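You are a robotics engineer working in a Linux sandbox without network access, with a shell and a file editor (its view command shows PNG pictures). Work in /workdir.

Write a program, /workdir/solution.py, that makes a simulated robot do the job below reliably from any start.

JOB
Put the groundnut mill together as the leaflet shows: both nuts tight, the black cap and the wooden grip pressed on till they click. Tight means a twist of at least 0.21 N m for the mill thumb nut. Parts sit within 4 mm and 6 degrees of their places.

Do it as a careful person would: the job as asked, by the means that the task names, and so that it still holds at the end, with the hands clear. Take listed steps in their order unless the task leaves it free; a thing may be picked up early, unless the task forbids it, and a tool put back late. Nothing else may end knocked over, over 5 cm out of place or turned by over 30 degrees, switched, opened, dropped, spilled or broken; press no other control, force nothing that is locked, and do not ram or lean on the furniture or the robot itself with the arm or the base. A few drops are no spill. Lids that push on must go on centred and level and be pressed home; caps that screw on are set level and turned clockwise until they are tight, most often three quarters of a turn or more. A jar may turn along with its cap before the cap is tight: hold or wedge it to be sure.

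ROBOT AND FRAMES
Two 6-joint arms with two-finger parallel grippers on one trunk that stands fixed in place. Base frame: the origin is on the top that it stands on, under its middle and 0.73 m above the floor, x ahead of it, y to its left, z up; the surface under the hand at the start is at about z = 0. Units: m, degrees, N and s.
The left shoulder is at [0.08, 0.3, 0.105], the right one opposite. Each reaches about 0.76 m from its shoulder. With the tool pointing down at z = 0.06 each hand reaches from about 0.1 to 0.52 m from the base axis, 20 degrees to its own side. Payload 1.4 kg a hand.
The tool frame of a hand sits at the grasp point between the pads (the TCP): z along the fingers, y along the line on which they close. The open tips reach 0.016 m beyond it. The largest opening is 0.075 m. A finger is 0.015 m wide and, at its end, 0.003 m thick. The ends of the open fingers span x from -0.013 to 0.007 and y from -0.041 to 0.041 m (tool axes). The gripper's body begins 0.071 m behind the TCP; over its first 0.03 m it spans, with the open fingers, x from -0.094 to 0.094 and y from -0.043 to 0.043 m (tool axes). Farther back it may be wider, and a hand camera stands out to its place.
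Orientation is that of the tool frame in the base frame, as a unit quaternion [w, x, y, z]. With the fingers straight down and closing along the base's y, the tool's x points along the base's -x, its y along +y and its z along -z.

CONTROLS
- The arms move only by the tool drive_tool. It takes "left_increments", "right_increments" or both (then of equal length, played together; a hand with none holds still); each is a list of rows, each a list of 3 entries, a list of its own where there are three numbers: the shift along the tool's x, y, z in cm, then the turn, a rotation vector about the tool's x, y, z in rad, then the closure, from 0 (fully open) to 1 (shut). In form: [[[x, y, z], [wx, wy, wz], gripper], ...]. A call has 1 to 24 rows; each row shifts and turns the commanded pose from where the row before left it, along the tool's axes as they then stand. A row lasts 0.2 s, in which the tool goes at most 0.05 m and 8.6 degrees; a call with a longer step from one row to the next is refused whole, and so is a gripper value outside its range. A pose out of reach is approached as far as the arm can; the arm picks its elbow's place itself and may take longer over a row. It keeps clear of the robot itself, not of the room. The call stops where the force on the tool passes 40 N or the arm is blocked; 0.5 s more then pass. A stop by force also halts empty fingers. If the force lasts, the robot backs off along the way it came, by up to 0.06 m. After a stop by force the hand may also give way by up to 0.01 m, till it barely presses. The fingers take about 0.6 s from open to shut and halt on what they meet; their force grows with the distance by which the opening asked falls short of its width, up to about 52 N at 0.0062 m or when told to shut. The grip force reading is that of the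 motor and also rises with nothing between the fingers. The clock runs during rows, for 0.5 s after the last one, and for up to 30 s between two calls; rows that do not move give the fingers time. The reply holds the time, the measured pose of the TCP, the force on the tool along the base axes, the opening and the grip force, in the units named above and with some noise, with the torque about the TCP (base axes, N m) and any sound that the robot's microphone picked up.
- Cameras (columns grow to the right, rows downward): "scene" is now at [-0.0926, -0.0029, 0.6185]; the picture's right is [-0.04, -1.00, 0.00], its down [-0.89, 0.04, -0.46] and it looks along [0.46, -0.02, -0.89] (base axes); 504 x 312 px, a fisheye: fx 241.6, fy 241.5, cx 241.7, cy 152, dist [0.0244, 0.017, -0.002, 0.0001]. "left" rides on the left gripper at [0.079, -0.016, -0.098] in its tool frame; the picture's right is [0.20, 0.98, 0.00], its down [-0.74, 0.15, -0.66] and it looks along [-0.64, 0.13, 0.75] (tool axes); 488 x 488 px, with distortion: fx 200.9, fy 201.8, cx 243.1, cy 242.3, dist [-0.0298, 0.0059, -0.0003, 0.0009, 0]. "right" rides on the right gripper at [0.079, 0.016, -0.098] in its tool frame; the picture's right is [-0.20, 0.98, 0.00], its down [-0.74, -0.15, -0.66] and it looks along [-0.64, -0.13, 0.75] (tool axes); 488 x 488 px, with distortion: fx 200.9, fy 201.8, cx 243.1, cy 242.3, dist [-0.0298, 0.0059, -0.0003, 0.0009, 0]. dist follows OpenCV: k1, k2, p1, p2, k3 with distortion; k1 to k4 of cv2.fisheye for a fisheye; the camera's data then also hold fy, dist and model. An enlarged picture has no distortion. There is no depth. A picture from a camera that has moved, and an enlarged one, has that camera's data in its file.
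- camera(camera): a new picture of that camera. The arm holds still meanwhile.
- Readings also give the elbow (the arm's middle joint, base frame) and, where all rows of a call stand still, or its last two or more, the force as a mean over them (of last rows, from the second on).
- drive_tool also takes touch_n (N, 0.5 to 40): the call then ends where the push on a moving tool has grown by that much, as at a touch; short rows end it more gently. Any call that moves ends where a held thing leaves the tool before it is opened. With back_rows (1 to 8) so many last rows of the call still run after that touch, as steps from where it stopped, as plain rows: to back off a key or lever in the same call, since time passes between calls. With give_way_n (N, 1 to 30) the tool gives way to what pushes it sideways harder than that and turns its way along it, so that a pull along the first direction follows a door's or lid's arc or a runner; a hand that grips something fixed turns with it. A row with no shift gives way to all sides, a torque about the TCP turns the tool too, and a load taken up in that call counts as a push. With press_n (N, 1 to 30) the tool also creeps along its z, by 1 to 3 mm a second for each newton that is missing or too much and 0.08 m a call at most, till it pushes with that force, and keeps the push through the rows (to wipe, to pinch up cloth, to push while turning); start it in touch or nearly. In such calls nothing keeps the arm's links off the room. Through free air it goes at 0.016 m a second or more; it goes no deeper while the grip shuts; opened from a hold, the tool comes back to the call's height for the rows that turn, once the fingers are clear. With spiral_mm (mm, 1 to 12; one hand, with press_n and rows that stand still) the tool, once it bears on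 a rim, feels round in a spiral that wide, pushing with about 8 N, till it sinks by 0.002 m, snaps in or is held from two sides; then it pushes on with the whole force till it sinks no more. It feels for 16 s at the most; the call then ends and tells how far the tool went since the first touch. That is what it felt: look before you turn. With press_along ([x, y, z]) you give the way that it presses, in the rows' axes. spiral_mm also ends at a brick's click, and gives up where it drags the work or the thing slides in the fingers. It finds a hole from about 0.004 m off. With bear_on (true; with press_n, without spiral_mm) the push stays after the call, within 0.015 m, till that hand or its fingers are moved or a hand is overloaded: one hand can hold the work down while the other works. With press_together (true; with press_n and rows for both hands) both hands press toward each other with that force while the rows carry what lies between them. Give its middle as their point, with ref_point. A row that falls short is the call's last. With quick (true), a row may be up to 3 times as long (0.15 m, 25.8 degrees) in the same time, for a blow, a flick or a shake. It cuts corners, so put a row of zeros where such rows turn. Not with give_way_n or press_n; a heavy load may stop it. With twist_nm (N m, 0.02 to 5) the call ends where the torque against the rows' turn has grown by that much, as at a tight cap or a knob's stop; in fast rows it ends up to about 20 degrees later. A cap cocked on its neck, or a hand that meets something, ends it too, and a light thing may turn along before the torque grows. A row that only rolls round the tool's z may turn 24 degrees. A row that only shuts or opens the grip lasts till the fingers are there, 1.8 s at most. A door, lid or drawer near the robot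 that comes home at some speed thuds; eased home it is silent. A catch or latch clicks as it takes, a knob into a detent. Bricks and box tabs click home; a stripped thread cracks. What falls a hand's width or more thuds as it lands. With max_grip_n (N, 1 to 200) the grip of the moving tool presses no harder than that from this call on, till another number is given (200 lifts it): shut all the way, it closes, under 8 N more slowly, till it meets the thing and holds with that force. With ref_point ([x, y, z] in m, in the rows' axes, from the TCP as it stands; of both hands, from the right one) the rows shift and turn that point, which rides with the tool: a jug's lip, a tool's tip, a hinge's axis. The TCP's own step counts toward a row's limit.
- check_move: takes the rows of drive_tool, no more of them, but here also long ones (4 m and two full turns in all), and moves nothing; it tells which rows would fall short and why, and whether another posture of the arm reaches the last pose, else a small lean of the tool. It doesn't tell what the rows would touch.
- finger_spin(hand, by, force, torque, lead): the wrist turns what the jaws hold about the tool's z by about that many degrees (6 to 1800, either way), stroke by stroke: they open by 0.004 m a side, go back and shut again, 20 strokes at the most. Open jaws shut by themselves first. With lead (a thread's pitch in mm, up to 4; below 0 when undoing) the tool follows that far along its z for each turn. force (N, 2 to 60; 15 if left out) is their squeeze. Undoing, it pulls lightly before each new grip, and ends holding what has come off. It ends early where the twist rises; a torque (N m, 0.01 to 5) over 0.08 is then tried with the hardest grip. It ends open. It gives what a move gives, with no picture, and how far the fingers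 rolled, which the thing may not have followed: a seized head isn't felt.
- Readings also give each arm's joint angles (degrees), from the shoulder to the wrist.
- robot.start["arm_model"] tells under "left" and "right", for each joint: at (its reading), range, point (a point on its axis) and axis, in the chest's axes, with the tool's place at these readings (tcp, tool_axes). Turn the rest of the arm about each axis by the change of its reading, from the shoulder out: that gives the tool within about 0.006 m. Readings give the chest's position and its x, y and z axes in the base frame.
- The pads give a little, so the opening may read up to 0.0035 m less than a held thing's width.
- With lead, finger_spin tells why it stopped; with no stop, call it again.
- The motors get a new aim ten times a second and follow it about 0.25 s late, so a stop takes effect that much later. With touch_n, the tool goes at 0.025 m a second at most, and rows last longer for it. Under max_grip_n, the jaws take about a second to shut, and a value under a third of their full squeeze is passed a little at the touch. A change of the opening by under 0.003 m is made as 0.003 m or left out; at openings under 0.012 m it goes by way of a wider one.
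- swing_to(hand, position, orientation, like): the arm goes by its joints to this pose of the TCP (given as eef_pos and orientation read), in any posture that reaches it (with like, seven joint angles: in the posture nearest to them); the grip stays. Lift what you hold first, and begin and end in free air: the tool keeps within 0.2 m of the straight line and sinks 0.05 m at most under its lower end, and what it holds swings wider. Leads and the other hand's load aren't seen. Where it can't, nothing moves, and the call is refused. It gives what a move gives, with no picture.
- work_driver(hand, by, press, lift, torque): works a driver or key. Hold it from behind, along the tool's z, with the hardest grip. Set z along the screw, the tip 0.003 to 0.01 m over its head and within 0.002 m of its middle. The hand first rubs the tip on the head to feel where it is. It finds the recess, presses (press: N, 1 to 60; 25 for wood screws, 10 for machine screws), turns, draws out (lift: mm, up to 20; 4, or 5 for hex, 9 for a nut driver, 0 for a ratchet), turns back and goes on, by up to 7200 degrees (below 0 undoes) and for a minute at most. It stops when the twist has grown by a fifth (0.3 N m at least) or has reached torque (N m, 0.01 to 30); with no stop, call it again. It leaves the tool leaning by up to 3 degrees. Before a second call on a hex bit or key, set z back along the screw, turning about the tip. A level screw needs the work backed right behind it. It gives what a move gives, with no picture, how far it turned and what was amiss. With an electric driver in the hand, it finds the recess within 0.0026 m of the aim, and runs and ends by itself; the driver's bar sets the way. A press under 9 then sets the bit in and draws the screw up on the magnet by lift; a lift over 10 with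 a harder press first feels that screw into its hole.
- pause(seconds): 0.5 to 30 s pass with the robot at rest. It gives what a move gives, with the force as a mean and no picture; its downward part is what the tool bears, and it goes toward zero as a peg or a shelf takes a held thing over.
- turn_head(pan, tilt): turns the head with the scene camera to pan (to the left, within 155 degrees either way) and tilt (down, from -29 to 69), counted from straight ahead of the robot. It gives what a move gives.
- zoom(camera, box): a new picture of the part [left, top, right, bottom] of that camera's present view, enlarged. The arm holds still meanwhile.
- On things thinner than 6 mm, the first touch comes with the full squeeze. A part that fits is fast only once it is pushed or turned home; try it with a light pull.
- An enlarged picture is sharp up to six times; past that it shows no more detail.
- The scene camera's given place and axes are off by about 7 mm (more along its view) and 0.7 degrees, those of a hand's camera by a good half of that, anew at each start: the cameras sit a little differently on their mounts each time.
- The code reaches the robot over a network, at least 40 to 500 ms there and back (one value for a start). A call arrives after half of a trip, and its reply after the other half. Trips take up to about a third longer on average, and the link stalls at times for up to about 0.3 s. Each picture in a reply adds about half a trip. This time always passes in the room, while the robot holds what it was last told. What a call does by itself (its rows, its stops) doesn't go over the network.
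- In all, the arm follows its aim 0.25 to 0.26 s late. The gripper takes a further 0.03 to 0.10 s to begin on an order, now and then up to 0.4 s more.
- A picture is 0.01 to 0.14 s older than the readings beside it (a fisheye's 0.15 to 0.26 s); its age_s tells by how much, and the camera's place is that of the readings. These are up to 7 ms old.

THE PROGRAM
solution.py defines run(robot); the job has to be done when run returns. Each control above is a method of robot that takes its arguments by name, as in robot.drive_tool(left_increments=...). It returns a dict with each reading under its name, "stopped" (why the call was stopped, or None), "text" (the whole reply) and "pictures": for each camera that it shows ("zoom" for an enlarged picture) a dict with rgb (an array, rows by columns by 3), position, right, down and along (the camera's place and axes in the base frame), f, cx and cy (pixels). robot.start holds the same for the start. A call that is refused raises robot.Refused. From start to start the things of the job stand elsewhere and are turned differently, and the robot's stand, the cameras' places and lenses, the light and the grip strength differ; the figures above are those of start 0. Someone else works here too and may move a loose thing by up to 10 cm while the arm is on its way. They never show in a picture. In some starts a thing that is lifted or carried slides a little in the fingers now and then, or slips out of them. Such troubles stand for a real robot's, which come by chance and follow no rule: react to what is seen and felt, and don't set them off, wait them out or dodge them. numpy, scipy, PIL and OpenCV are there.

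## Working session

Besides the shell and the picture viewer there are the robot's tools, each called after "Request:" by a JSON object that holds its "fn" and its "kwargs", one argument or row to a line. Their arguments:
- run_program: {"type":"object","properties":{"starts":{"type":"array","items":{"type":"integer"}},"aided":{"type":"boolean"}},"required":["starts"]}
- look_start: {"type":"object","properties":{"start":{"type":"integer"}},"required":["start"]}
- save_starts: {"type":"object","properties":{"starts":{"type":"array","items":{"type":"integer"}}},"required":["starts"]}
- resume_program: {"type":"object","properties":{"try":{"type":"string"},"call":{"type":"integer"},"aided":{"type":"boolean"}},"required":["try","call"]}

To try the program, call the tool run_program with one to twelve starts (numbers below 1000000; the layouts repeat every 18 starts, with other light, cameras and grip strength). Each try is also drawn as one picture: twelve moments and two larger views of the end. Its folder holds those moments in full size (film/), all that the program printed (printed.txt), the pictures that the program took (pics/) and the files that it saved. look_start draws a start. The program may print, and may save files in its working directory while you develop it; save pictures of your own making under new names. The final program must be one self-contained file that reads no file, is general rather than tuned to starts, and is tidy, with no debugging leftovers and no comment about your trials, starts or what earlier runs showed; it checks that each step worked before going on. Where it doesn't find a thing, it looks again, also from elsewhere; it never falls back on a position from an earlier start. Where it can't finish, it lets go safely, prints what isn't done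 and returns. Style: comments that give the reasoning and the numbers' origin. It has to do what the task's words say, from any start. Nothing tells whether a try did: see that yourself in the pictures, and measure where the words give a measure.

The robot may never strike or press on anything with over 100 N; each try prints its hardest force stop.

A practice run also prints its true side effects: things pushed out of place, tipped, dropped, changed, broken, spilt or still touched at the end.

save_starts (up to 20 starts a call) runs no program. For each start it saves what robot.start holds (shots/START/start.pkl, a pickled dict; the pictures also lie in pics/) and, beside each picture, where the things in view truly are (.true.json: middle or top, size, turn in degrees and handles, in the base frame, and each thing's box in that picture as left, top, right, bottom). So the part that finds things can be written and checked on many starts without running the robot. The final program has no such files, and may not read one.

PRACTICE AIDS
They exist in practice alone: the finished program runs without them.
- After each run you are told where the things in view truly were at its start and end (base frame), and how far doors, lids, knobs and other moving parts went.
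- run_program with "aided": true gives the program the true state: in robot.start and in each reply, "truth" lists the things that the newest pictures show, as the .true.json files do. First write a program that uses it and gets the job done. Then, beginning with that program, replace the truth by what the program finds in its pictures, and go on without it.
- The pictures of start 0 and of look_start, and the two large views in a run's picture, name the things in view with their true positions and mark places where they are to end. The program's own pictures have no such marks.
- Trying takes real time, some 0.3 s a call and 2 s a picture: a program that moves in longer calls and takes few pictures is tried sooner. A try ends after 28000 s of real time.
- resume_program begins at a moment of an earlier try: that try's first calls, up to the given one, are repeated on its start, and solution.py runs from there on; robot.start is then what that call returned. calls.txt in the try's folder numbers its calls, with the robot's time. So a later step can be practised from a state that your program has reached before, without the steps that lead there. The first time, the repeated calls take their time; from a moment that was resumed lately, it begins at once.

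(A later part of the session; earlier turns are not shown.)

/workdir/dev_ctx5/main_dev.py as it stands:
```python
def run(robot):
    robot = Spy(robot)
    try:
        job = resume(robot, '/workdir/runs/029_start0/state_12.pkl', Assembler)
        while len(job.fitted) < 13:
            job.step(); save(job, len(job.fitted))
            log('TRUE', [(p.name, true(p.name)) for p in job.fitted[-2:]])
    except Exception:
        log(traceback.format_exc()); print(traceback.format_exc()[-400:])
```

```bash
cd /workdir/dev; cat p6_arm.py; cat harness.py main_dev.py
```

```text
# ----------------------------------------------------------------------------
# Driving an arm accurately in spite of its soft, sticky joints.
# ----------------------------------------------------------------------------
WIDEST = 0.075


class Trouble(Exception):
    """A step did not work out; the message says what was seen or felt."""


class Arm:
    """Poses given to and got from an Arm are true ones. Pictures supply what the motors'
    readings lack: the joints' `offsets`, and for the rest a turn (`bias`) and a shift (`drift`)."""

    # A joint follows only once its aim is this far beyond it (measured in small steps).
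    PLAY = np.array([0.05, 0.1, 0.1, 0.75, 0.6, 0.7]) * DEG
    SAG = np.array([0.4, 1, 1, 2, 1.2, 1.2]) * DEG  # in free air no joint trails its aim by more
    STIFFNESS = np.array([200, 240, 190, 11, 11, 10])  # N m a radian, measured while pressing

    def __init__(self, robot, side, sounds):
        self.robot, self.side, self.sounds = robot, side, sounds
        self.linkage = Linkage(robot.start["arm_model"][side], np.array(robot.start["chest position"]))
        self.offsets, self.bias, self.drift, self.sightings = np.zeros(6), np.eye(4), np.zeros(3), []
        self.read(robot.start)
        self.aim, self.gap = self.q.copy(), WIDEST
        self.lean = np.zeros(6)  # how much of its play each joint has taken up, -1 to 1
        self.lens = View(robot.start["pictures"][side])
        self.given_mount = inverse(self.linkage.tool(self.q)) @ self.lens.eye
        self.mount = self.given_mount
        self.at_mill = None  # the tool's true pose and the joints when the mill was last seen

    def read(self, reply):
        w, x, y, z = reply[self.side + "_orientation"]
        self.q = self.linkage.joints(pose(reply[self.side + "_eef_pos"], Rotation.from_quat([x, y, z, w]).as_matrix()))
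        self.opening = reply[self.side + "_opening"]
        self.listen(reply)

    def listen(self, reply):
        heard = reply["text"].partition("heard:")[2].partition("\n")[0]
        self.sounds += heard.replace(",", " ").split()

    @property
    def tool(self):
        return self.tools(self.q)

    def tools(self, q):
        T = self.linkage.tool(q + self.offsets) @ self.bias
        T[..., :3, 3] += self.drift
        return T

    def joints(self, T):
        T = np.array(T)
        T[..., :3, 3] -= self.drift
        return self.linkage.joints(T @ inverse(self.bias)) - self.offsets

    def is_at(self, T, q=None):
        """Takes note that the tool truly is at T, with the joints as they are or at q."""
        reading = self.linkage.tool((self.q if q is None else q) + self.offsets)
        self.bias, self.drift = pose(axes=reading[:3, :3].T @ T[:3, :3]), T[:3, 3] - reading[:3, 3]

    def learn(self, shift, angle):
        """Keeps the tool's present pose as a sighting, good to a shift and an angle, and fits
        the joints' offsets to all sightings. That carries what was seen over to other postures."""
        T = self.tool
        self.sightings = [s for s in self.sightings if np.abs(s[0] - self.q).max() > 6 * DEG]
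        self.sightings.append((self.q, T, np.repeat([shift, angle], 3)))
        q, seen, errors = (np.array(column) for column in zip(*self.sightings))
        # Big joints are found up to a degree off, the wrist's up to 6; the arm's foot some millimetres.
        likely = np.r_[np.array([0.7, 0.7, 0.7, 3, 3, 4]) * DEG, [6 * MM] * 3]

        def misses(x):
            tools = self.linkage.tool(q + x[:6])
            turns = Rotation.from_matrix(seen[:, :3, :3] @ tools[:, :3, :3].transpose(0, 2, 1)).as_rotvec()
            return np.r_[(np.c_[(seen - tools)[:, :3, 3] - x[6:], turns] / errors).ravel(), x / likely]
        self.offsets = least_squares(misses, np.r_[self.offsets, 0, 0, 0], x_scale=likely, loss="soft_l1").x[:6]
        self.is_at(T)

    def hand(self):
        """The hand as an entry of a scene: it hides things from its camera."""
        return hand_solids(self.opening), self.tool

    def look(self, points):
        """An enlarged picture of the given points from the hand's camera."""
        self.lens.eye = self.tool @ self.mount
        reply = self.robot.zoom(camera=self.side, box=self.lens.box_around(points))
        view = View(reply["pictures"]["zoom"])
        self.listen(reply)
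        # The wrist creeps on after a move; the picture tells where it has got to.
        self.q = self.linkage.joints(view.eye @ inverse(self.given_mount))
        view.eye = self.tool @ self.mount
        return view

    def find_mount(self):
        """Places the camera on the hand by the two open fingertips, which must
        show dark against a plain ground. Their corners lie at `tips`."""
        tips = np.array([[6.5, side * (self.opening / MM / 2 + 1.3), 15.5] for side in (-1, 1)]) * MM
        view = self.look(carry(self.tool, np.vstack([tips + [0, side * 0.022, 0] for side in (-1, 1)])))
        view.eye = self.given_mount
        grey = view.rgb.mean(2)
        dark = np.argwhere(grey < 0.55 * np.median(grey))[:, ::-1]
        seen = []
        for pixel in view.project(tips):
            near = dark[np.linalg.norm(dark - pixel, axis=1) < 0.1 * view.focal[0]]
            if len(near) < 50:
                raise Trouble(f"the {self.side} fingertips do not show")
            seen.append(near[near[:, 1] < near[:, 1].min() + 4].mean(0))
        offset = least_squares(lambda by: (view.project(tips + by * MM) - seen).ravel(), np.zeros(3)).x
        self.mount = shifted(self.given_mount, -offset * MM)

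    def send(self, aims, gap=None, **how):
        """Plays joint aims as rows of drive_tool. A change of the fingers' gap comes
        first, in a row of its own. Returns why it stopped, or None."""
        gap = self.gap if gap is None else float(np.clip(gap, 0, WIDEST))
        rows, last = [], self.aim
        for aim in [self.aim] * (gap != self.gap) + list(aims):
            whole = inverse(self.linkage.tool(last)) @ self.linkage.tool(aim)
            # A row may go 50 mm and 8.6 degrees at most.
            count = int(max(length(whole[:3, 3]) / 0.044, length(turn_of(whole)) / (7.5 * DEG))) + 1
            between = np.linspace(last, aim, count + 1)
            for a, b in zip(between, between[1:]):
                step = inverse(self.linkage.tool(a)) @ self.linkage.tool(b)
                rows.append((b, [(step[:3, 3] * 100).tolist(), turn_of(step).tolist(), 1 - gap / WIDEST]))
            last = aim
        for first in range(0, len(rows), 24):
            some, sag = rows[first:first + 24], self.aim - self.q
            reply = self.robot.drive_tool(**{self.side + "_increments": [row for _, row in some]}, **how)
            self.read(reply)
            self.gap = gap
            for aim, _ in some:
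                self.lean = np.clip(self.lean + (aim - self.aim) / self.PLAY / 2, -1, 1)
                self.aim = aim
            if reply["stopped"] or "commanded pose is now the measured" in reply["text"]:
                self.aim, self.lean = self.q.copy(), np.zeros(6)
                return (reply["stopped"] or "it fell short").partition(";")[0]
            if "out of reach" in reply["text"]:
                self.aim = self.q + sag
                return "it was out of reach"
        return None

    @property
    def sag(self):
        """How far the joints' load holds them back from their aims."""
        return self.aim - self.q - self.lean * self.PLAY

    def follow(self, path, gap=None, sag=None, **how):
        """Takes the joints along a path, aiming ahead of each by its sag and its play."""
        sag = self.sag if sag is None else sag
        aims, lean = [], self.lean
        for before, q in zip([self.q, *path], path):
            # The play is crossed gradually, or the readings' scatter would make it hunt.
            lean = np.clip(lean + (q - before) / (0.3 * DEG), -1, 1)
            aims.append(q + sag + lean * self.PLAY)
        stopped = self.send(aims + aims[-1:], gap, **how)
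        if not stopped:
            self.lean = lean
        return stopped

    def through(self, poses, **how):
        path = self.joints(poses)
        if np.min(self.linkage.slack(path)) < -1 * DEG:
            raise Trouble("a move would leave the arm's reach")
        return self.follow(path, **how)

    def line(self, goal, speed=0.05, **how):
        """Moves the tool straight to a pose, at `speed` in m/s."""
        start = self.tool
        far = max(length(goal[:3, 3] - start[:3, 3]), 0.15 * length(turn_of(inverse(start) @ goal)))
        count = int(far / (0.2 * speed)) + 1
        return self.through([blend(start, goal, (n + 1) / count) for n in range(count)], **how)

    def withdraw(self, by):
        """Shifts the tool straight by a vector, as far as the arm reaches."""
        path = self.joints([shifted(self.tool, share * by) for share in np.linspace(0, 1, int(length(by) / 0.01) + 2)[1:]])
        path = path[:np.argmin(np.r_[self.linkage.slack(path), -1] > 0)]
        return self.follow(path) if len(path) else None

    def slopes(self, point):
        """How a point of the tool (tool axes) moves with each joint, 3 x 6."""
        return np.array([carry(T, point) - carry(self.tool, point) for T in self.tools(self.q + np.eye(6) * 1e-4)]).T / 1e-4

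    def nudge(self, point, by, rows=1, force=0.0, **how):
        """Shifts a point of the tool by the three big joints alone. They have hardly any play, so
        this is the exact way to go a few millimetres. `force` (N) is added to the point's downward
        push: each joint is aimed ahead by as much as its share will bend it, or the soft wrist
        would turn the push aside."""
        slopes = self.slopes(point)
        step = np.r_[np.linalg.solve(slopes[:, :3], by), 0, 0, 0] - force * slopes[2] / self.STIFFNESS
        aims = [np.clip(self.aim + step * min(n / rows, 1), self.linkage.low, self.linkage.high) for n in range(1, rows + 2)]
        return self.send(aims, **how)

    def settle(self, goal, point=(0, 0, 0), within=0.9 * MM):
        """Brings the tool to a pose, above all its `point` (tool axes)."""
        for attempt in range(4):
            if np.abs(self.aim - self.q)[3:5].max() > 4.5 * DEG:  # some 5 N bend the wrist so; more would shove the mill
                self.send([self.q + np.clip(self.aim - self.q, -self.SAG, self.SAG)])
                raise Trouble(f"the {self.side} hand has caught on something")
            miss = carry(goal, point) - carry(self.tool, point)
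            if attempt < 2 and (length(turn_of(inverse(goal) @ self.tool)) > 0.9 * DEG or length(miss) > 5 * MM):
                stopped = self.line(goal)
            elif length(miss) > within:
                stopped = self.nudge(point, miss * (1 if length(miss) > 2 * MM else 0.7))
            else:
                return
            if stopped:
                raise Trouble(f"the {self.side} hand was stopped: {stopped}")

    def set_gap(self, gap, **how):
        return self.send([], gap, **how)


# ======================= development harness (not in the final file)
import pickle, time, os, sys, traceback
np.set_printoptions(linewidth=200, suppress=True, precision=2)
LOG = open('log.txt', 'w')
def log(*a):
    print(f'[{Count.n}]', *a, file=LOG, flush=True)
class Count:
    n = 0
    last = -1
    arm = None
    truth = []
NAMES = {'bowl': 'paste bowl', 'spindle': 'mill spindle', 'worm': 'feed worm', 'hopper': 'mill hopper', 'bridge': 'bridge bar', 'collar': 'spacer collar', 'crank': 'mill crank', 'nut': 'mill thumb nut', 'cap': 'spindle cap', 'grip': 'crank grip', 'lower burr': 'lower burr', 'upper burr': 'upper burr'}
def true(name):
    return ' '.join(f"{[round(c * 1000) for c in t['centre']]} yaw {t['yaw']:.0f} tilt {t['tilt']}" for t in Count.truth if t['name'] == NAMES[name])
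class Spy:
    def __init__(s, r): s.r = r; s.start = r.start; s.Refused = r.Refused
    def __getattr__(s, k):
        f = getattr(s.r, k)
        def g(**kw):
            out = f(**kw); Count.n += 1
            if out.get('truth'):
                tr = out['truth']; Count.truth = tr['things'] if isinstance(tr, dict) else tr
            if k == 'zoom' and 'heard' in out['text']: log('   zoom heard', out['text'].partition('heard:')[2].partition('\n')[0])
            if k == 'drive_tool':
                h = 'left' if 'left_increments' in kw else 'right'
                extra = [l for l in out['text'].split('\n') if not l.startswith(('stops so far', 'left_', 'right_', 'time_s', 'chest', 'head pan', 'left joints', 'right joints'))]
                log('   drive', h[0], len(kw[h + '_increments']), {a: b for a, b in kw.items() if 'incr' not in a} or '', np.array(out[h + '_eef_pos']) * 1000,
                    'F', np.round(out[h + '_wrist_force']).astype(int), 'M', np.array(out[h + '_wrist_torque']), 'o %.1f' % (out[h + '_opening'] * 1000), 'g %.0f' % out[h + '_grip_force'], (out['stopped'] or '').split(';')[0][15:], ' '.join(extra).split('stopped in row')[0][:200])
            return out
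        return g
def overlay(view, scene, others=()):
    im = view.rgb.copy()
    for i, (s, T) in enumerate(scene):
        p, a = visible_edges(view, s, T, [x for j, x in enumerate(scene) if j != i] + list(others), 7)
        for u in (view.project(p) if len(p) else []): cv2.circle(im, tuple(np.round(u * 16).astype(int)), 12, (0, 255, 0), -1, cv2.LINE_AA, 4)
    return im
DUMP = open('views.pkl', 'wb')
def report(who, view, solids, T, sup, P, others, pivot):
    m = hull_of(solids).mean(0) if pivot is None else pivot
    name = next((k for k, v in KINDS.items() if v.solids is solids), 'stand' if solids[0] is STAND[0] else 'peg')
    log('   ', who, name, 'sup %.2f' % sup, 'd', (carry(T, m) - carry(P, m)) * 1000, 'r', turn_of(T @ inverse(P)) / DEG)
    cv2.imwrite(f'f{Count.n:04d}_{who}_{name.replace(" ", "")}.jpg', overlay(view, [(solids, T)], others)[..., ::-1])
    nm = lambda s: next((k for k, v in KINDS.items() if v.solids is s), None) or ('stand' if s[0] is STAND[0] else 'spindle' if len(s) < 3 else (abs(s[1].top[0, 1]) + 0.0006) * 2)
    pickle.dump(dict(n=Count.n, who=who, name=name, png=cv2.imencode('.png', view.rgb)[1], focal=view.focal, centre=view.centre, eye=view.eye, T=T, sup=sup, P=P, arm=Count.arm,
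                     others=[(nm(s), X) for s, X in others], truth=Count.truth), DUMP); DUMP.flush()
def caller():
    who = sys._getframe(2)
    while who.f_code.co_name.startswith('<'): who = who.f_back
    return who.f_code.co_name
_fit = fit
def fit(views, solids, T, others=(), spread=(5 * MM, 3 * DEG), prior=None, reach=4 * MM, pivot=None):
    out = _fit(views, solids, T, others, spread, prior, reach, pivot)
    if caller() not in ('judged', 'find_stand', 'locate', 'get_bearings', 'rise_of', 'see_hexagon'):
        report(caller(), views[0], solids, out[0], out[1], T if prior is None else prior, others, pivot)
    return out
_locate = locate
def locate(view, solids, T, others, spread, reach, pivot=None, wide=False):
    out = _locate(view, solids, T, others, spread, reach, pivot, wide)
    report(caller(), view, solids, out[0], out[1], T, others, pivot); return out
_travel = Table.travel
def travel(s, arm, goal, gap=None):
    t = time.time(); _travel(s, arm, goal, gap); log('travel', arm.side, 'q', np.round(arm.q / DEG), 't %.1f' % (time.time() - t))
Table.travel = travel
def wrap_method(cls, name, after):
    f = getattr(cls, name)
    def g(s, *a, **k):
        out = f(s, *a, **k); after(s, out, *a); return out
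    setattr(cls, name, g)
def _obs(s, T, *a):
    p = s.hold.part
    log('  OBS', p.name, (T[:3, 3] - s.stand[:3, 3]) * 1000, 'lean', T[:2, 2] / DEG, 'yaw %.1f' % (yaw_of(T) / DEG), 'TRUE', true(p.name))
wrap_method(Fitter, 'observe', _obs)
_take = Fitter.take_hold
def take(s, part, m):
    T = m.source @ m.grasp.start; Z = m.target @ m.grasp.tool
    f = lambda T: 'head %.0f tilt %.0f' % (np.arctan2(-T[0, 1], T[1, 1]) / DEG, np.arccos(-T[2, 2]) / DEG)
    log('=== TAKE', part.name, m.arm.side, 'merit %.2f' % m.merit, 'at', part.middle * 1000, f(T), '->', f(Z), 'pt', m.grasp.point * 1000, 'twist %.0f' % (m.twist / DEG), 'skew %.0f' % (length(turn_of(inverse(m.grasp.start) @ m.grasp.tool)) / DEG), 'SEAT' if m.seat else m.target[:2, 3] * 1000); return _take(s, part, m)
Fitter.take_hold = take
wrap_method(Fitter, 'see_peg', lambda s, d, *a: log('  PEG', d * 1000, 'TRUE', true('spindle')))
wrap_method(Fitter, 'lower', lambda s, ok, goal, *a: log('  LOWERED', ok, '%.1f' % ((s.hold.pose - goal)[2, 3] / MM)))
def _rise(s, r, arm, part, *a):
    if r is None: return log('  RISE', part.name, 'ABSENT', 'TRUE', true(part.name))
    log('  RISE', part.name, '%.1f' % (r / MM), 'sup %.2f' % edge_strengths(Count.view, part.kind.solids, shifted(part.T, r * UP), s.scene(part) + [arm.hand()]).mean(), 'TRUE', true(part.name))
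    cv2.imwrite(f'f{Count.n:04d}_inspect.jpg', overlay(Count.view, [(part.kind.solids, shifted(part.T, r * UP))], s.scene(part))[..., ::-1])
wrap_method(Fitter, 'rise_of', _rise)
wrap_method(Assembler, 'see_handle', lambda s, T, arm: log('  HANDLE', (inverse(arm.tool) @ T @ [PIN * MM, 0, 0.0356, 1])[:3] / MM, turn_of(inverse(s.stand @ SEATS[CRANK].place) @ T) / DEG, true('crank')))
wrap_method(Assembler, 'see_hexagon', lambda s, o: log('  HEX %.0f' % (yaw_of(s.fitted[1].T) / DEG), true('spindle')))
wrap_method(Assembler, 'widest_swivel', lambda s, o, n: log('SWIVEL', o[0].side, len(o[1]) * 7, '%.0f' % (np.arccos(-o[1][0, 2, 2]) / DEG)))
wrap_method(Assembler, 'best_fork', lambda s, o, *a: log('FORK', o[0].side, len(o[1]), 'astray %.0f' % (s.astray / DEG), 'head %.0f tilt %.0f' % (np.arctan2(-o[1][0][0, 1], o[1][0][1, 1]) / DEG, np.arccos(-o[1][0][2, 2]) / DEG)))
wrap_method(Arm, 'learn', lambda s, o, *a: log('   learn', s.side, s.offsets / DEG, s.drift * 1000, turn_of(s.bias) / DEG))
def _surv(s, o):
    log('SURVEY', s.stand[:2, 3] * 1000, [(p.name, np.round(p.middle[:2] * 1000).astype(int).tolist()) for p in s.loose])
    log('TRUTH', [(t['name'], [round(c * 1000) for c in t['centre']], t['tilt']) for t in Count.truth])
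wrap_method(Table, 'survey', _surv)
def _head(s, v, *a):
    pickle.dump(dict(rgb=v.rgb, focal=v.focal, centre=v.centre, eye=v.eye, truth=Count.truth), open(f'head{Count.n:04d}.pkl', 'wb'))
wrap_method(Table, 'head_view', _head); wrap_method(Table, 'second_eye', _head)
wrap_method(Table, 'centre_frame', lambda s, o: log('CENTRED', s.stand[:2, 3] * 1000, [a.drift * 1000 for a in s.arms]))
_print = print
def print(*a, **k):
    if 'file' not in k and a and str(a[0]).startswith('Mishap'):
        log('TROUBLE', *a[1:], '' if isinstance(a[1], Trouble) else traceback.format_exc()); return _print(Count.n, str(a[1])[:60], end='; ')
    _print(*a, **k)
_look = Arm.look
def look(s, *a):
    Count.view = _look(s, *a); Count.arm = (s.side, s.q.copy(), s.linkage.tool(s.q), s.mount, s.opening); return Count.view
Arm.look = look
wrap_method(Arm, 'send', lambda s, o, *a: log('   sag', (s.aim - s.q) / DEG, 'q', s.q / DEG))
def pack(job):
    P = lambda p: p and (p.name, p.T)
    arms = [{k: v for k, v in a.__dict__.items() if k not in ('robot', 'linkage', 'reply', 'lens')} for a in job.arms]
    d = {k: v for k, v in job.__dict__.items() if k not in ('robot', 'arms', 'loose', 'fitted', 'hold', 'head', 'move', 'mishaps', 'lost')}
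    lens = lambda v: {k: x for k, x in v.__dict__.items() if k not in ('rgb', 'log')}
    return dict(d=d, arms=arms, links=[a.linkage.__dict__ for a in job.arms], lenses=[lens(a.lens) for a in job.arms], loose=[P(p) for p in job.loose], fitted=[P(p) for p in job.fitted], head=lens(job.head), n=Count.n)
def unpack(S, robot, cls):
    def make(c, d):
        o = c.__new__(c); o.__dict__.update(d); return o
    job = make(cls, S['d']); job.robot = robot; job.hold = None; job.sounds = []
    job.arms = [make(Arm, dict(a, robot=robot, sounds=job.sounds, linkage=make(Linkage, k), lens=make(View, l))) for a, k, l in zip(S['arms'], S['links'], S['lenses'])]
    job.loose = [Part(*p) for p in S['loose']]; job.fitted = [Part(*p) for p in S['fitted']]
    job.head = make(View, S['head'])
    job.mishaps = []
    for k, v in dict(lost=[], blind=0, daring=0.0, fixtures=cKDTree(job.clutter)).items(): job.__dict__.setdefault(k, v)
    job.sounds += ["snap"] * (len(job.fitted) > CAP)
    for a in job.arms:
        if not hasattr(a, 'offsets'):
            a.offsets = np.zeros(6); a.sightings = []; a.bias, a.drift = a.at_mill; a.at_mill = None
    Count.n = S['n']; return job
def save(job, tag):
    pickle.dump(pack(job), open(f'state_{tag}.pkl', 'wb')); log('#### saved', tag, 'cpu %.0f' % time.process_time())
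def resume(robot, path, cls):
    return unpack(pickle.load(open(path, 'rb')), robot, cls)
wrap_method(Assembler, 'do_step', lambda s, o, step: save(s, step + 1))
_run = run
def run(robot):
    _run(Spy(robot))
```

```bash
cd /workdir/dev; sed -n 42,90p pa_handle.py; cat p8_table.py | sed -n 1,260p
```

```text
        beside it until they meet the table. By then the arm has bent by some 2 mm."""
        def lowest(tool):
            return (hand_centres(tool[None], arm.opening)[0, :, 2] - HAND[:, 3]).min()
        if not arm.line(shifted(goal, -(lowest(goal) + 0.02) * UP), 0.025, touch_n=10) or lowest(arm.tool) > 0.014:
            raise Trouble("the fingertips do not find the table")
        arm.is_at(shifted(arm.tool, -(lowest(arm.tool) + 2 * MM) * UP))

    def take(self, part, move):
        with self.noting_mishap(move.arm, move.source @ move.grasp.start):
            self.take_hold(part, move)
        short = 0.058
        for _ in range(3):  # it is lifted on by as much as it has slid down in the fingers
            stopped = move.arm.withdraw(short * UP)
            self.see_hold()
            if stopped:
                raise Trouble(f"the {part.name} could not be lifted: {stopped}")
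            short = move.source[2, 3] + 0.058 - self.hold.pose[2, 3]
            if short < 0.012 or part.name != "spindle":
                return

    def sight(self, arm, part, rough=False):
        """Corrects the arm's readings, and the part's turn, by how the hand's camera sees
        the part. The spindle is too slim for that; its holder serves instead."""
        mark = self.named("holder")[0] if part.name == "spindle" and part.T[2, 2] > 0.9 else part
        if part in self.fitted:  # the mill tells the hand's tilt far better than one small part
            self.get_bearings(arm)
        kind, reach = mark.kind, 0.032 if rough else 0.008  # in a new posture a hand is up to 25 mm off
        view = arm.look(around(np.vstack([carry(p.T, p.kind.corners) for p in (mark, part)]), reach))
        lean = 1.0 if kind.size > 0.025 else 0.5 if rough else 0.2  # a small part shows too little of its tilt
        rise = 0.1 if part.is_low else 0.4
        spread, guess, found = (reach * np.array([0.4, 0.4, rise]), np.array([lean, lean, 4]) * DEG), arm.tool, []
        for lean_by, yaw in [(0, 0), (-3, 0), (3, 0)] + [(0, a) for a in (-10, 10) if kind.period or mark.T[2, 2] < 0.9]:
            arm.is_at(turned_about(guess, lean_by * DEG * guess[:3, 1], mark.middle))
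            view.eye = arm.tool @ arm.mount
            T, support = locate(view, kind.solids, turned_about(mark.T, yaw * DEG * UP, mark.middle),
                                self.scene(mark) + [arm.hand()], spread, reach, wide=rough)
            found.append((support - 0.05 * bool(found), T, arm.tool))
            if support > 0.55:
                break
        support, T, tool = max(found, key=lambda f: f[0])
        if support < (0.35 if rough else 0.3):
            arm.is_at(guess)
            self.forget(*{mark, part})
            raise Trouble(f"the {mark.name} is not where it was")
        # The part rests level, so a tilt in the picture is the hand's.
        tilt, middle = swing(T[:3, :3] @ mark.T[2, :3], UP), carry(T, kind.middle)
        arm.is_at(shifted(turned_about(tool, tilt, middle), mark.middle - middle))
        arm.learn(6 * MM, 4 * DEG)
        if kind.period or mark.T[2, 2] < 0.9:


# ----------------------------------------------------------------------------
# What is where, and the moves that every step shares.
# ----------------------------------------------------------------------------
class Seat:
    """A part's place in the stand's frame (mm). On its way down the part passes `gates`:
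    heights at which it meets a peg, each with the points of the part that must be on
    target there. It is let go `drop` above its place."""

    def __init__(self, name, height, gates, x=0, yaw=0, drop=2):
        self.name, self.height, self.release = name, height * MM, (height + drop) * MM
        self.gates = [(z * MM, np.array(mouths) * MM) for z, mouths in gates]
        self.top = self.gates[0][0] if name != "hopper" else TIP * MM  # above this it is clear of the mill
        self.place = upright((x * MM, 0, height * MM), yaw * DEG)


BOSS, STUD, TIP = 62, 178, 217  # the heights of the boss, the studs and the seated spindle
BORE = [(0, 0, 0)]
# In the leaflet's order. The stand's x points to the left; the leaflet has the crank to the right.
# The hand does not fit down between the posts, so burrs and worm slide the last of their way.
SEATS = [Seat("bowl", 30, [(BOSS, BORE)]),
         Seat("spindle", 30, [(BOSS, BORE)]),
         Seat("lower burr", 62, [(TIP, BORE)], drop=70),
         Seat("upper burr", 77, [(TIP, BORE)], drop=55),
         Seat("worm", 98, [(TIP, BORE)], drop=34),
         Seat("hopper", 94, [(STUD - 26, [(-POST, 0, 26), (POST, 0, 26)])]),
         Seat("bridge", 146, [(TIP, BORE), (STUD, [(-POST, 0, 0), (POST, 0, 0)])]),
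         Seat("nut", 160, [(STUD, BORE)], x=POST, drop=8),
         Seat("nut", 160, [(STUD, BORE)], x=-POST, drop=8),
         Seat("collar", 160, [(TIP, BORE)]),
         Seat("crank", 190, [(TIP, BORE)], yaw=180),
         Seat("cap", 204.5, [(TIP, BORE)]),
         Seat("grip", 204.5, [(231, BORE)], x=-PIN)]
SPINDLE, CRANK, CAP, GRIP = 1, 10, 11, 12
DROOPING = SEATS[CRANK].place @ pose((0, 0, 0.9 * MM), spins(1, 2.6 * DEG))  # the crank in its play, under the cap

PARK = np.array([0, 130, 75, 40, 0, 0]) * DEG  # folded up and back, out of the head's view
BENCH = np.array([0.04, -0.45]), np.array([0.68, 0.62])  # all of the table that the arms reach
STAND_SKIN = skin_of(STAND, 4 * MM)


def tucking(arm):
    """The way from the parking pose to one in which the arm has turned its shoulder to the
    back. That makes room for the other hand at its foot. It turns inwards, standing tall, but with the
    wrist 0.1 m off the shoulder's axis: any nearer, and that joint's friction reads as a great force."""
    back = -170 * np.sign(arm.linkage.base[1])
    return [PARK] + list(np.array([[0, 100, 44, -50, 0, 0], [back, 100, 44, -50, 0, 0], [back, 92, 30, -35, 0, 0]]) * DEG)


def is_tucked(arm):
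    return abs(arm.q[0]) > 150 * DEG


def is_parked(arm):
    return is_tucked(arm) or np.abs(arm.q - PARK).max() < 4 * DEG


def at_foot(arm, part):
    return length((part.middle - arm.linkage.base)[:2]) < 0.15


class Part:
    def __init__(self, name, T):
        self.name, self.kind, self.T = name, KINDS[name], T
        self.reach = None  # how well a hand will get at it when its turn comes, once that is known
        self.staged = 0  # how often it has been set down on the table
        self.fall = 0.0  # how far above its seat it left the fingers
        self.doubted = False  # whether a hand's camera has tried the other ways in which it might lie

    @property
    def middle(self):
        return carry(self.T, self.kind.middle)

    @property
    def toppled(self):
        return abs(self.T[2, 2] - rests_of(self.name)[0][2, 2]) > 0.2

    @property
    def is_low(self):
        """Whether it is a small part that has fallen over."""
        return self.toppled and self.T[2, 2] < 0.9 and self.name != "hopper"

    def is_like(self, other):
        """Whether both are of a kind and lie in the same way on the same spot."""
        return (self.kind is other.kind and length(self.middle - other.middle) < 0.012
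                and angle_between(self.T[:3, 2], other.T[:3, 2]) < 20 * DEG)


class Hold:
    """A part in a hand. T is the part's pose in tool axes as last seen, `gripped` that
    which it had when the fingers closed or when it had last clearly slid."""

    def __init__(self, arm, part, grasp, T):
        self.arm, self.part, self.grasp, self.T, self.gripped = arm, part, grasp, T, T
        self.threaded = False  # whether it is on its peg

    @property
    def pose(self):
        return self.arm.tool @ self.T

    @property
    def empty(self):
        """The pads give, so a held part reads about 1.5 mm narrower than it is."""
        return abs(self.arm.opening + 1.5 * MM - self.grasp.width) > 4.5 * MM

    def as_on_table(self):
        """The grasp that it will have once it rests on the table."""
        swung = length(turn_of(self.T @ self.grasp.tool)) > 15 * DEG
        return self.grasp.as_held(inverse(self.grasp.tool) if swung else self.T)

    def tool_for(self, goal):
        return goal @ inverse(self.T)

    def point(self, of_part=(0, 0, 0)):
        return carry(self.T, of_part)


def on_table(name, T):
    """The pose T, raised or lowered until the part just touches the table."""
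    return shifted(T, -carry(T, KINDS[name].skin)[:, 2].min() * UP)


def settled(name, T):
    """The pose into which a part tips when it is let go at T."""
    tip = min((np.arccos(rest[2, 2]) - angle_between(T[:3, 2], UP) for rest in rests_of(name)), key=abs)
    return on_table(name, turned_about(T, tip * unit(np.cross(UP, T[:3, 2])), carry(T, KINDS[name].middle)))


@functools.cache
def rests_of(name):
    """The poses in which a part may rest on the table, the usual one first. They are tilts,
    and for the hopper, which rolls on its cone until an ear touches, spins too."""
    tilts = {"spindle": (0, 90), "upper burr": (0, 90, 180), "worm": (0, 90), "collar": (0, 90), "cap": (0, 90, 180),
             "nut": (0, 90, 45, 180), "grip": (86.7, 0)}.get(name, (0,))
    turns = [spins(1, tilt * DEG) for tilt in tilts]
    if name == "hopper":
        turns += [spins(0, 49.2 * DEG) @ spins(2, spin * DEG) for spin in (0, -10, 10, -20, 20, -30, 30)]
    return [on_table(name, pose(axes=R)) for R in turns]


class Table:
    def __init__(self, robot):
        self.robot, self.sounds = robot, []
        self.arms = [Arm(robot, "left", self.sounds), Arm(robot, "right", self.sounds)]
        self.stand = self.head = self.left_edge = self.hold = None
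        self.loose, self.fitted, self.clutter = [], [], np.zeros((0, 3))
        self.lost = []  # parts as they were thought to be when they turned out not to be there
        self.fixtures = None  # the clutter as it was at first
        self.daring = 0.0  # added to every merit while nothing can be planned with the usual margins
        self.blind = 0  # how many times running a hand's camera has not made out the stand

    def parts(self, but=()):
        """The parts at rest."""
        return [p for p in self.fitted + self.loose if p not in but and not (self.hold and p is self.hold.part)]

    def scene(self, *but):
        """Everything at rest with a known shape and place."""
        return [(STAND, self.stand)] + [(p.kind.solids, p.T) for p in self.parts(but)]

    def load(self):
        """The held part as a scene."""
        return [(self.hold.part.kind.solids, self.hold.pose)] if self.hold else []

    def named(self, name):
        return [p for p in self.loose if p.name == name]

    def other(self, arm):
        return self.arms[arm is self.arms[0]]

    def space(self, arm, but=(), more=()):
        """What is in an arm's way, less some parts (the first being the one it is to take) and with some more."""
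        other = self.other(arm)
        rest = tucking(other)[-1] if is_tucked(other) or but and at_foot(other, but[0]) else PARK
        # The wall is 85 mm beyond the table's edge. A rail stands out 60 mm from it, 0.3 m up.
        rail = [(x, self.left_edge + 0.018, z) for x in np.arange(-0.4, 0.7, 0.01) for z in (0.28, 0.3, 0.32)]
        return Space(np.vstack([carry(self.stand, STAND_SKIN), self.clutter, rail]
                               + [carry(p.T, p.kind.skin) for p in self.parts(but) + list(more)]),
                     self.left_edge + 0.08, robot_rods(other.linkage, rest), self.daring)

    # ---- looking with the head

    def head_zoom(self, box):
        reply = self.robot.zoom(camera="scene", box=box)
        self.arms[0].listen(reply)
        return reply["pictures"]["zoom"]

    def second_eye(self, arm):
        """The head's view of the mill and the held part, set right by the stand. It tells
        what a hand's camera shows worst: how far things are along its line of sight."""
        points = [carry(self.stand, hull_of(STAND[2:])), carry(self.stand, [[0, 0, 0.26]])]
        view = View(self.head_zoom(self.head.box_around(np.vstack(points))), self.head.eye)
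        T, support = locate(view, STAND, self.stand, self.scene()[1:] + self.load() + [arm.hand()],
                            (1.5 * MM, 0.1 * DEG), 6 * MM)
        if support > 0.35:
            view.eye = self.stand @ inverse(T) @ view.eye
        return view

    def head_view(self):
        """The head's view of the whole table."""
        pixels = self.head.project(grid(*BENCH, 0.1))
        low = np.maximum(pixels.min(0), 0)
        high = np.minimum(pixels.max(0) + 10, [self.head.width, self.head.height])
        side = 134  # enlarged nearly four times, a pixel is under a millimetre
        lefts, tops = (np.linspace(a, b - side, int(np.ceil((b - a - 8) / (side - 8)))).astype(int).tolist()
                       for a, b in zip(low, high))
        return View(stitched([self.head_zoom([x, y, x + side, y + side]) for x in lefts for y in tops]), self.head.eye)

    def find_stand(self, view):
        """Finds the stand, and corrects the head camera so that it stands level on z = 0."""
        if self.stand is None:
            starts = [(T, 0.015) for _, T in search(view, Colours(view), KINDS["plate"], np.eye(4), *BENCH, [])[:3]]
        else:  # where it was, and else as far round about as someone may have moved it
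            starts = [(shifted(self.stand, by), 0.04) for by in sorted(grid([-0.07] * 2, [0.07] * 2, 0.07), key=length)]
        solids = STAND + [Placed(p.kind.solids, inverse(self.stand) @ p.T) for p in self.fitted]
        fits = [(None, 0.0)]
        for rough, reach in starts:
            slid = sorted((slide_to_edges(view, solids, turned_about(rough, UP * a * DEG, rough[:3, 3]), [], reach)
                           for a in range(-12, 13, 2)), key=lambda start: -start[1])
            fits += [fit([view], solids, T, [], (reach, [0.7 * DEG, 0.7 * DEG, 10 * DEG]), rough) for T, _ in slid[:3]]
            T, support = max(fits, key=lambda f: f[1])
            if support > 0.42:
                break
        if len(fits) == 1 or support < 0.35:
            raise Trouble("the stand does not show")
        level = upright([*T[:2, 3], 0], np.pi / 2 + wrap(yaw_of(T) - np.pi / 2, np.pi))
        if self.stand is None:
            view.eye = self.head.eye = upright(level[:3, 3], yaw_of(T)) @ inverse(T) @ view.eye
        elif np.abs(carry(level, hull_of(STAND)) - carry(self.stand, hull_of(STAND))).max() < 8 * MM:
            return
        for part in self.fitted:
            part.T = level @ inverse(self.stand) @ part.T
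        self.stand = level
        for arm in self.arms:
            arm.at_mill = None

    def survey(self):
        """Parks the arms and finds the parts still to be fitted, and all else that is in the way."""
        for arm in self.arms:
            self.park(arm)
        view = self.head_view()
        self.find_stand(view)
        colours = Colours(view)
        self.forget(*[p for p in self.parts(self.fitted) if self.has_gone(view, colours, p)])
        self.identify(view, colours, *BENCH)
        self.map_clutter(view, colours)
        if self.fixtures is None:
            self.fixtures = cKDTree(self.clutter)

    def forget(self, *parts):
        self.loose, self.lost = [p for p in self.loose if p not in parts], self.lost + list(parts)

    def has_gone(self, view, colours, part):
        """Whether bare table shows where the part was. The slim spindle goes with its holder."""
        if part.name == "spindle" and part.T[2, 2] > 0.9:
            return all(self.has_gone(view, colours, holder) for holder in self.named("holder"))
        pixels = view.project(carry(part.T, part.kind.core))
        return view.pick(colours.table & ~colours.blank, pixels, False).mean() > 0.3

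    def missing(self, name):
```

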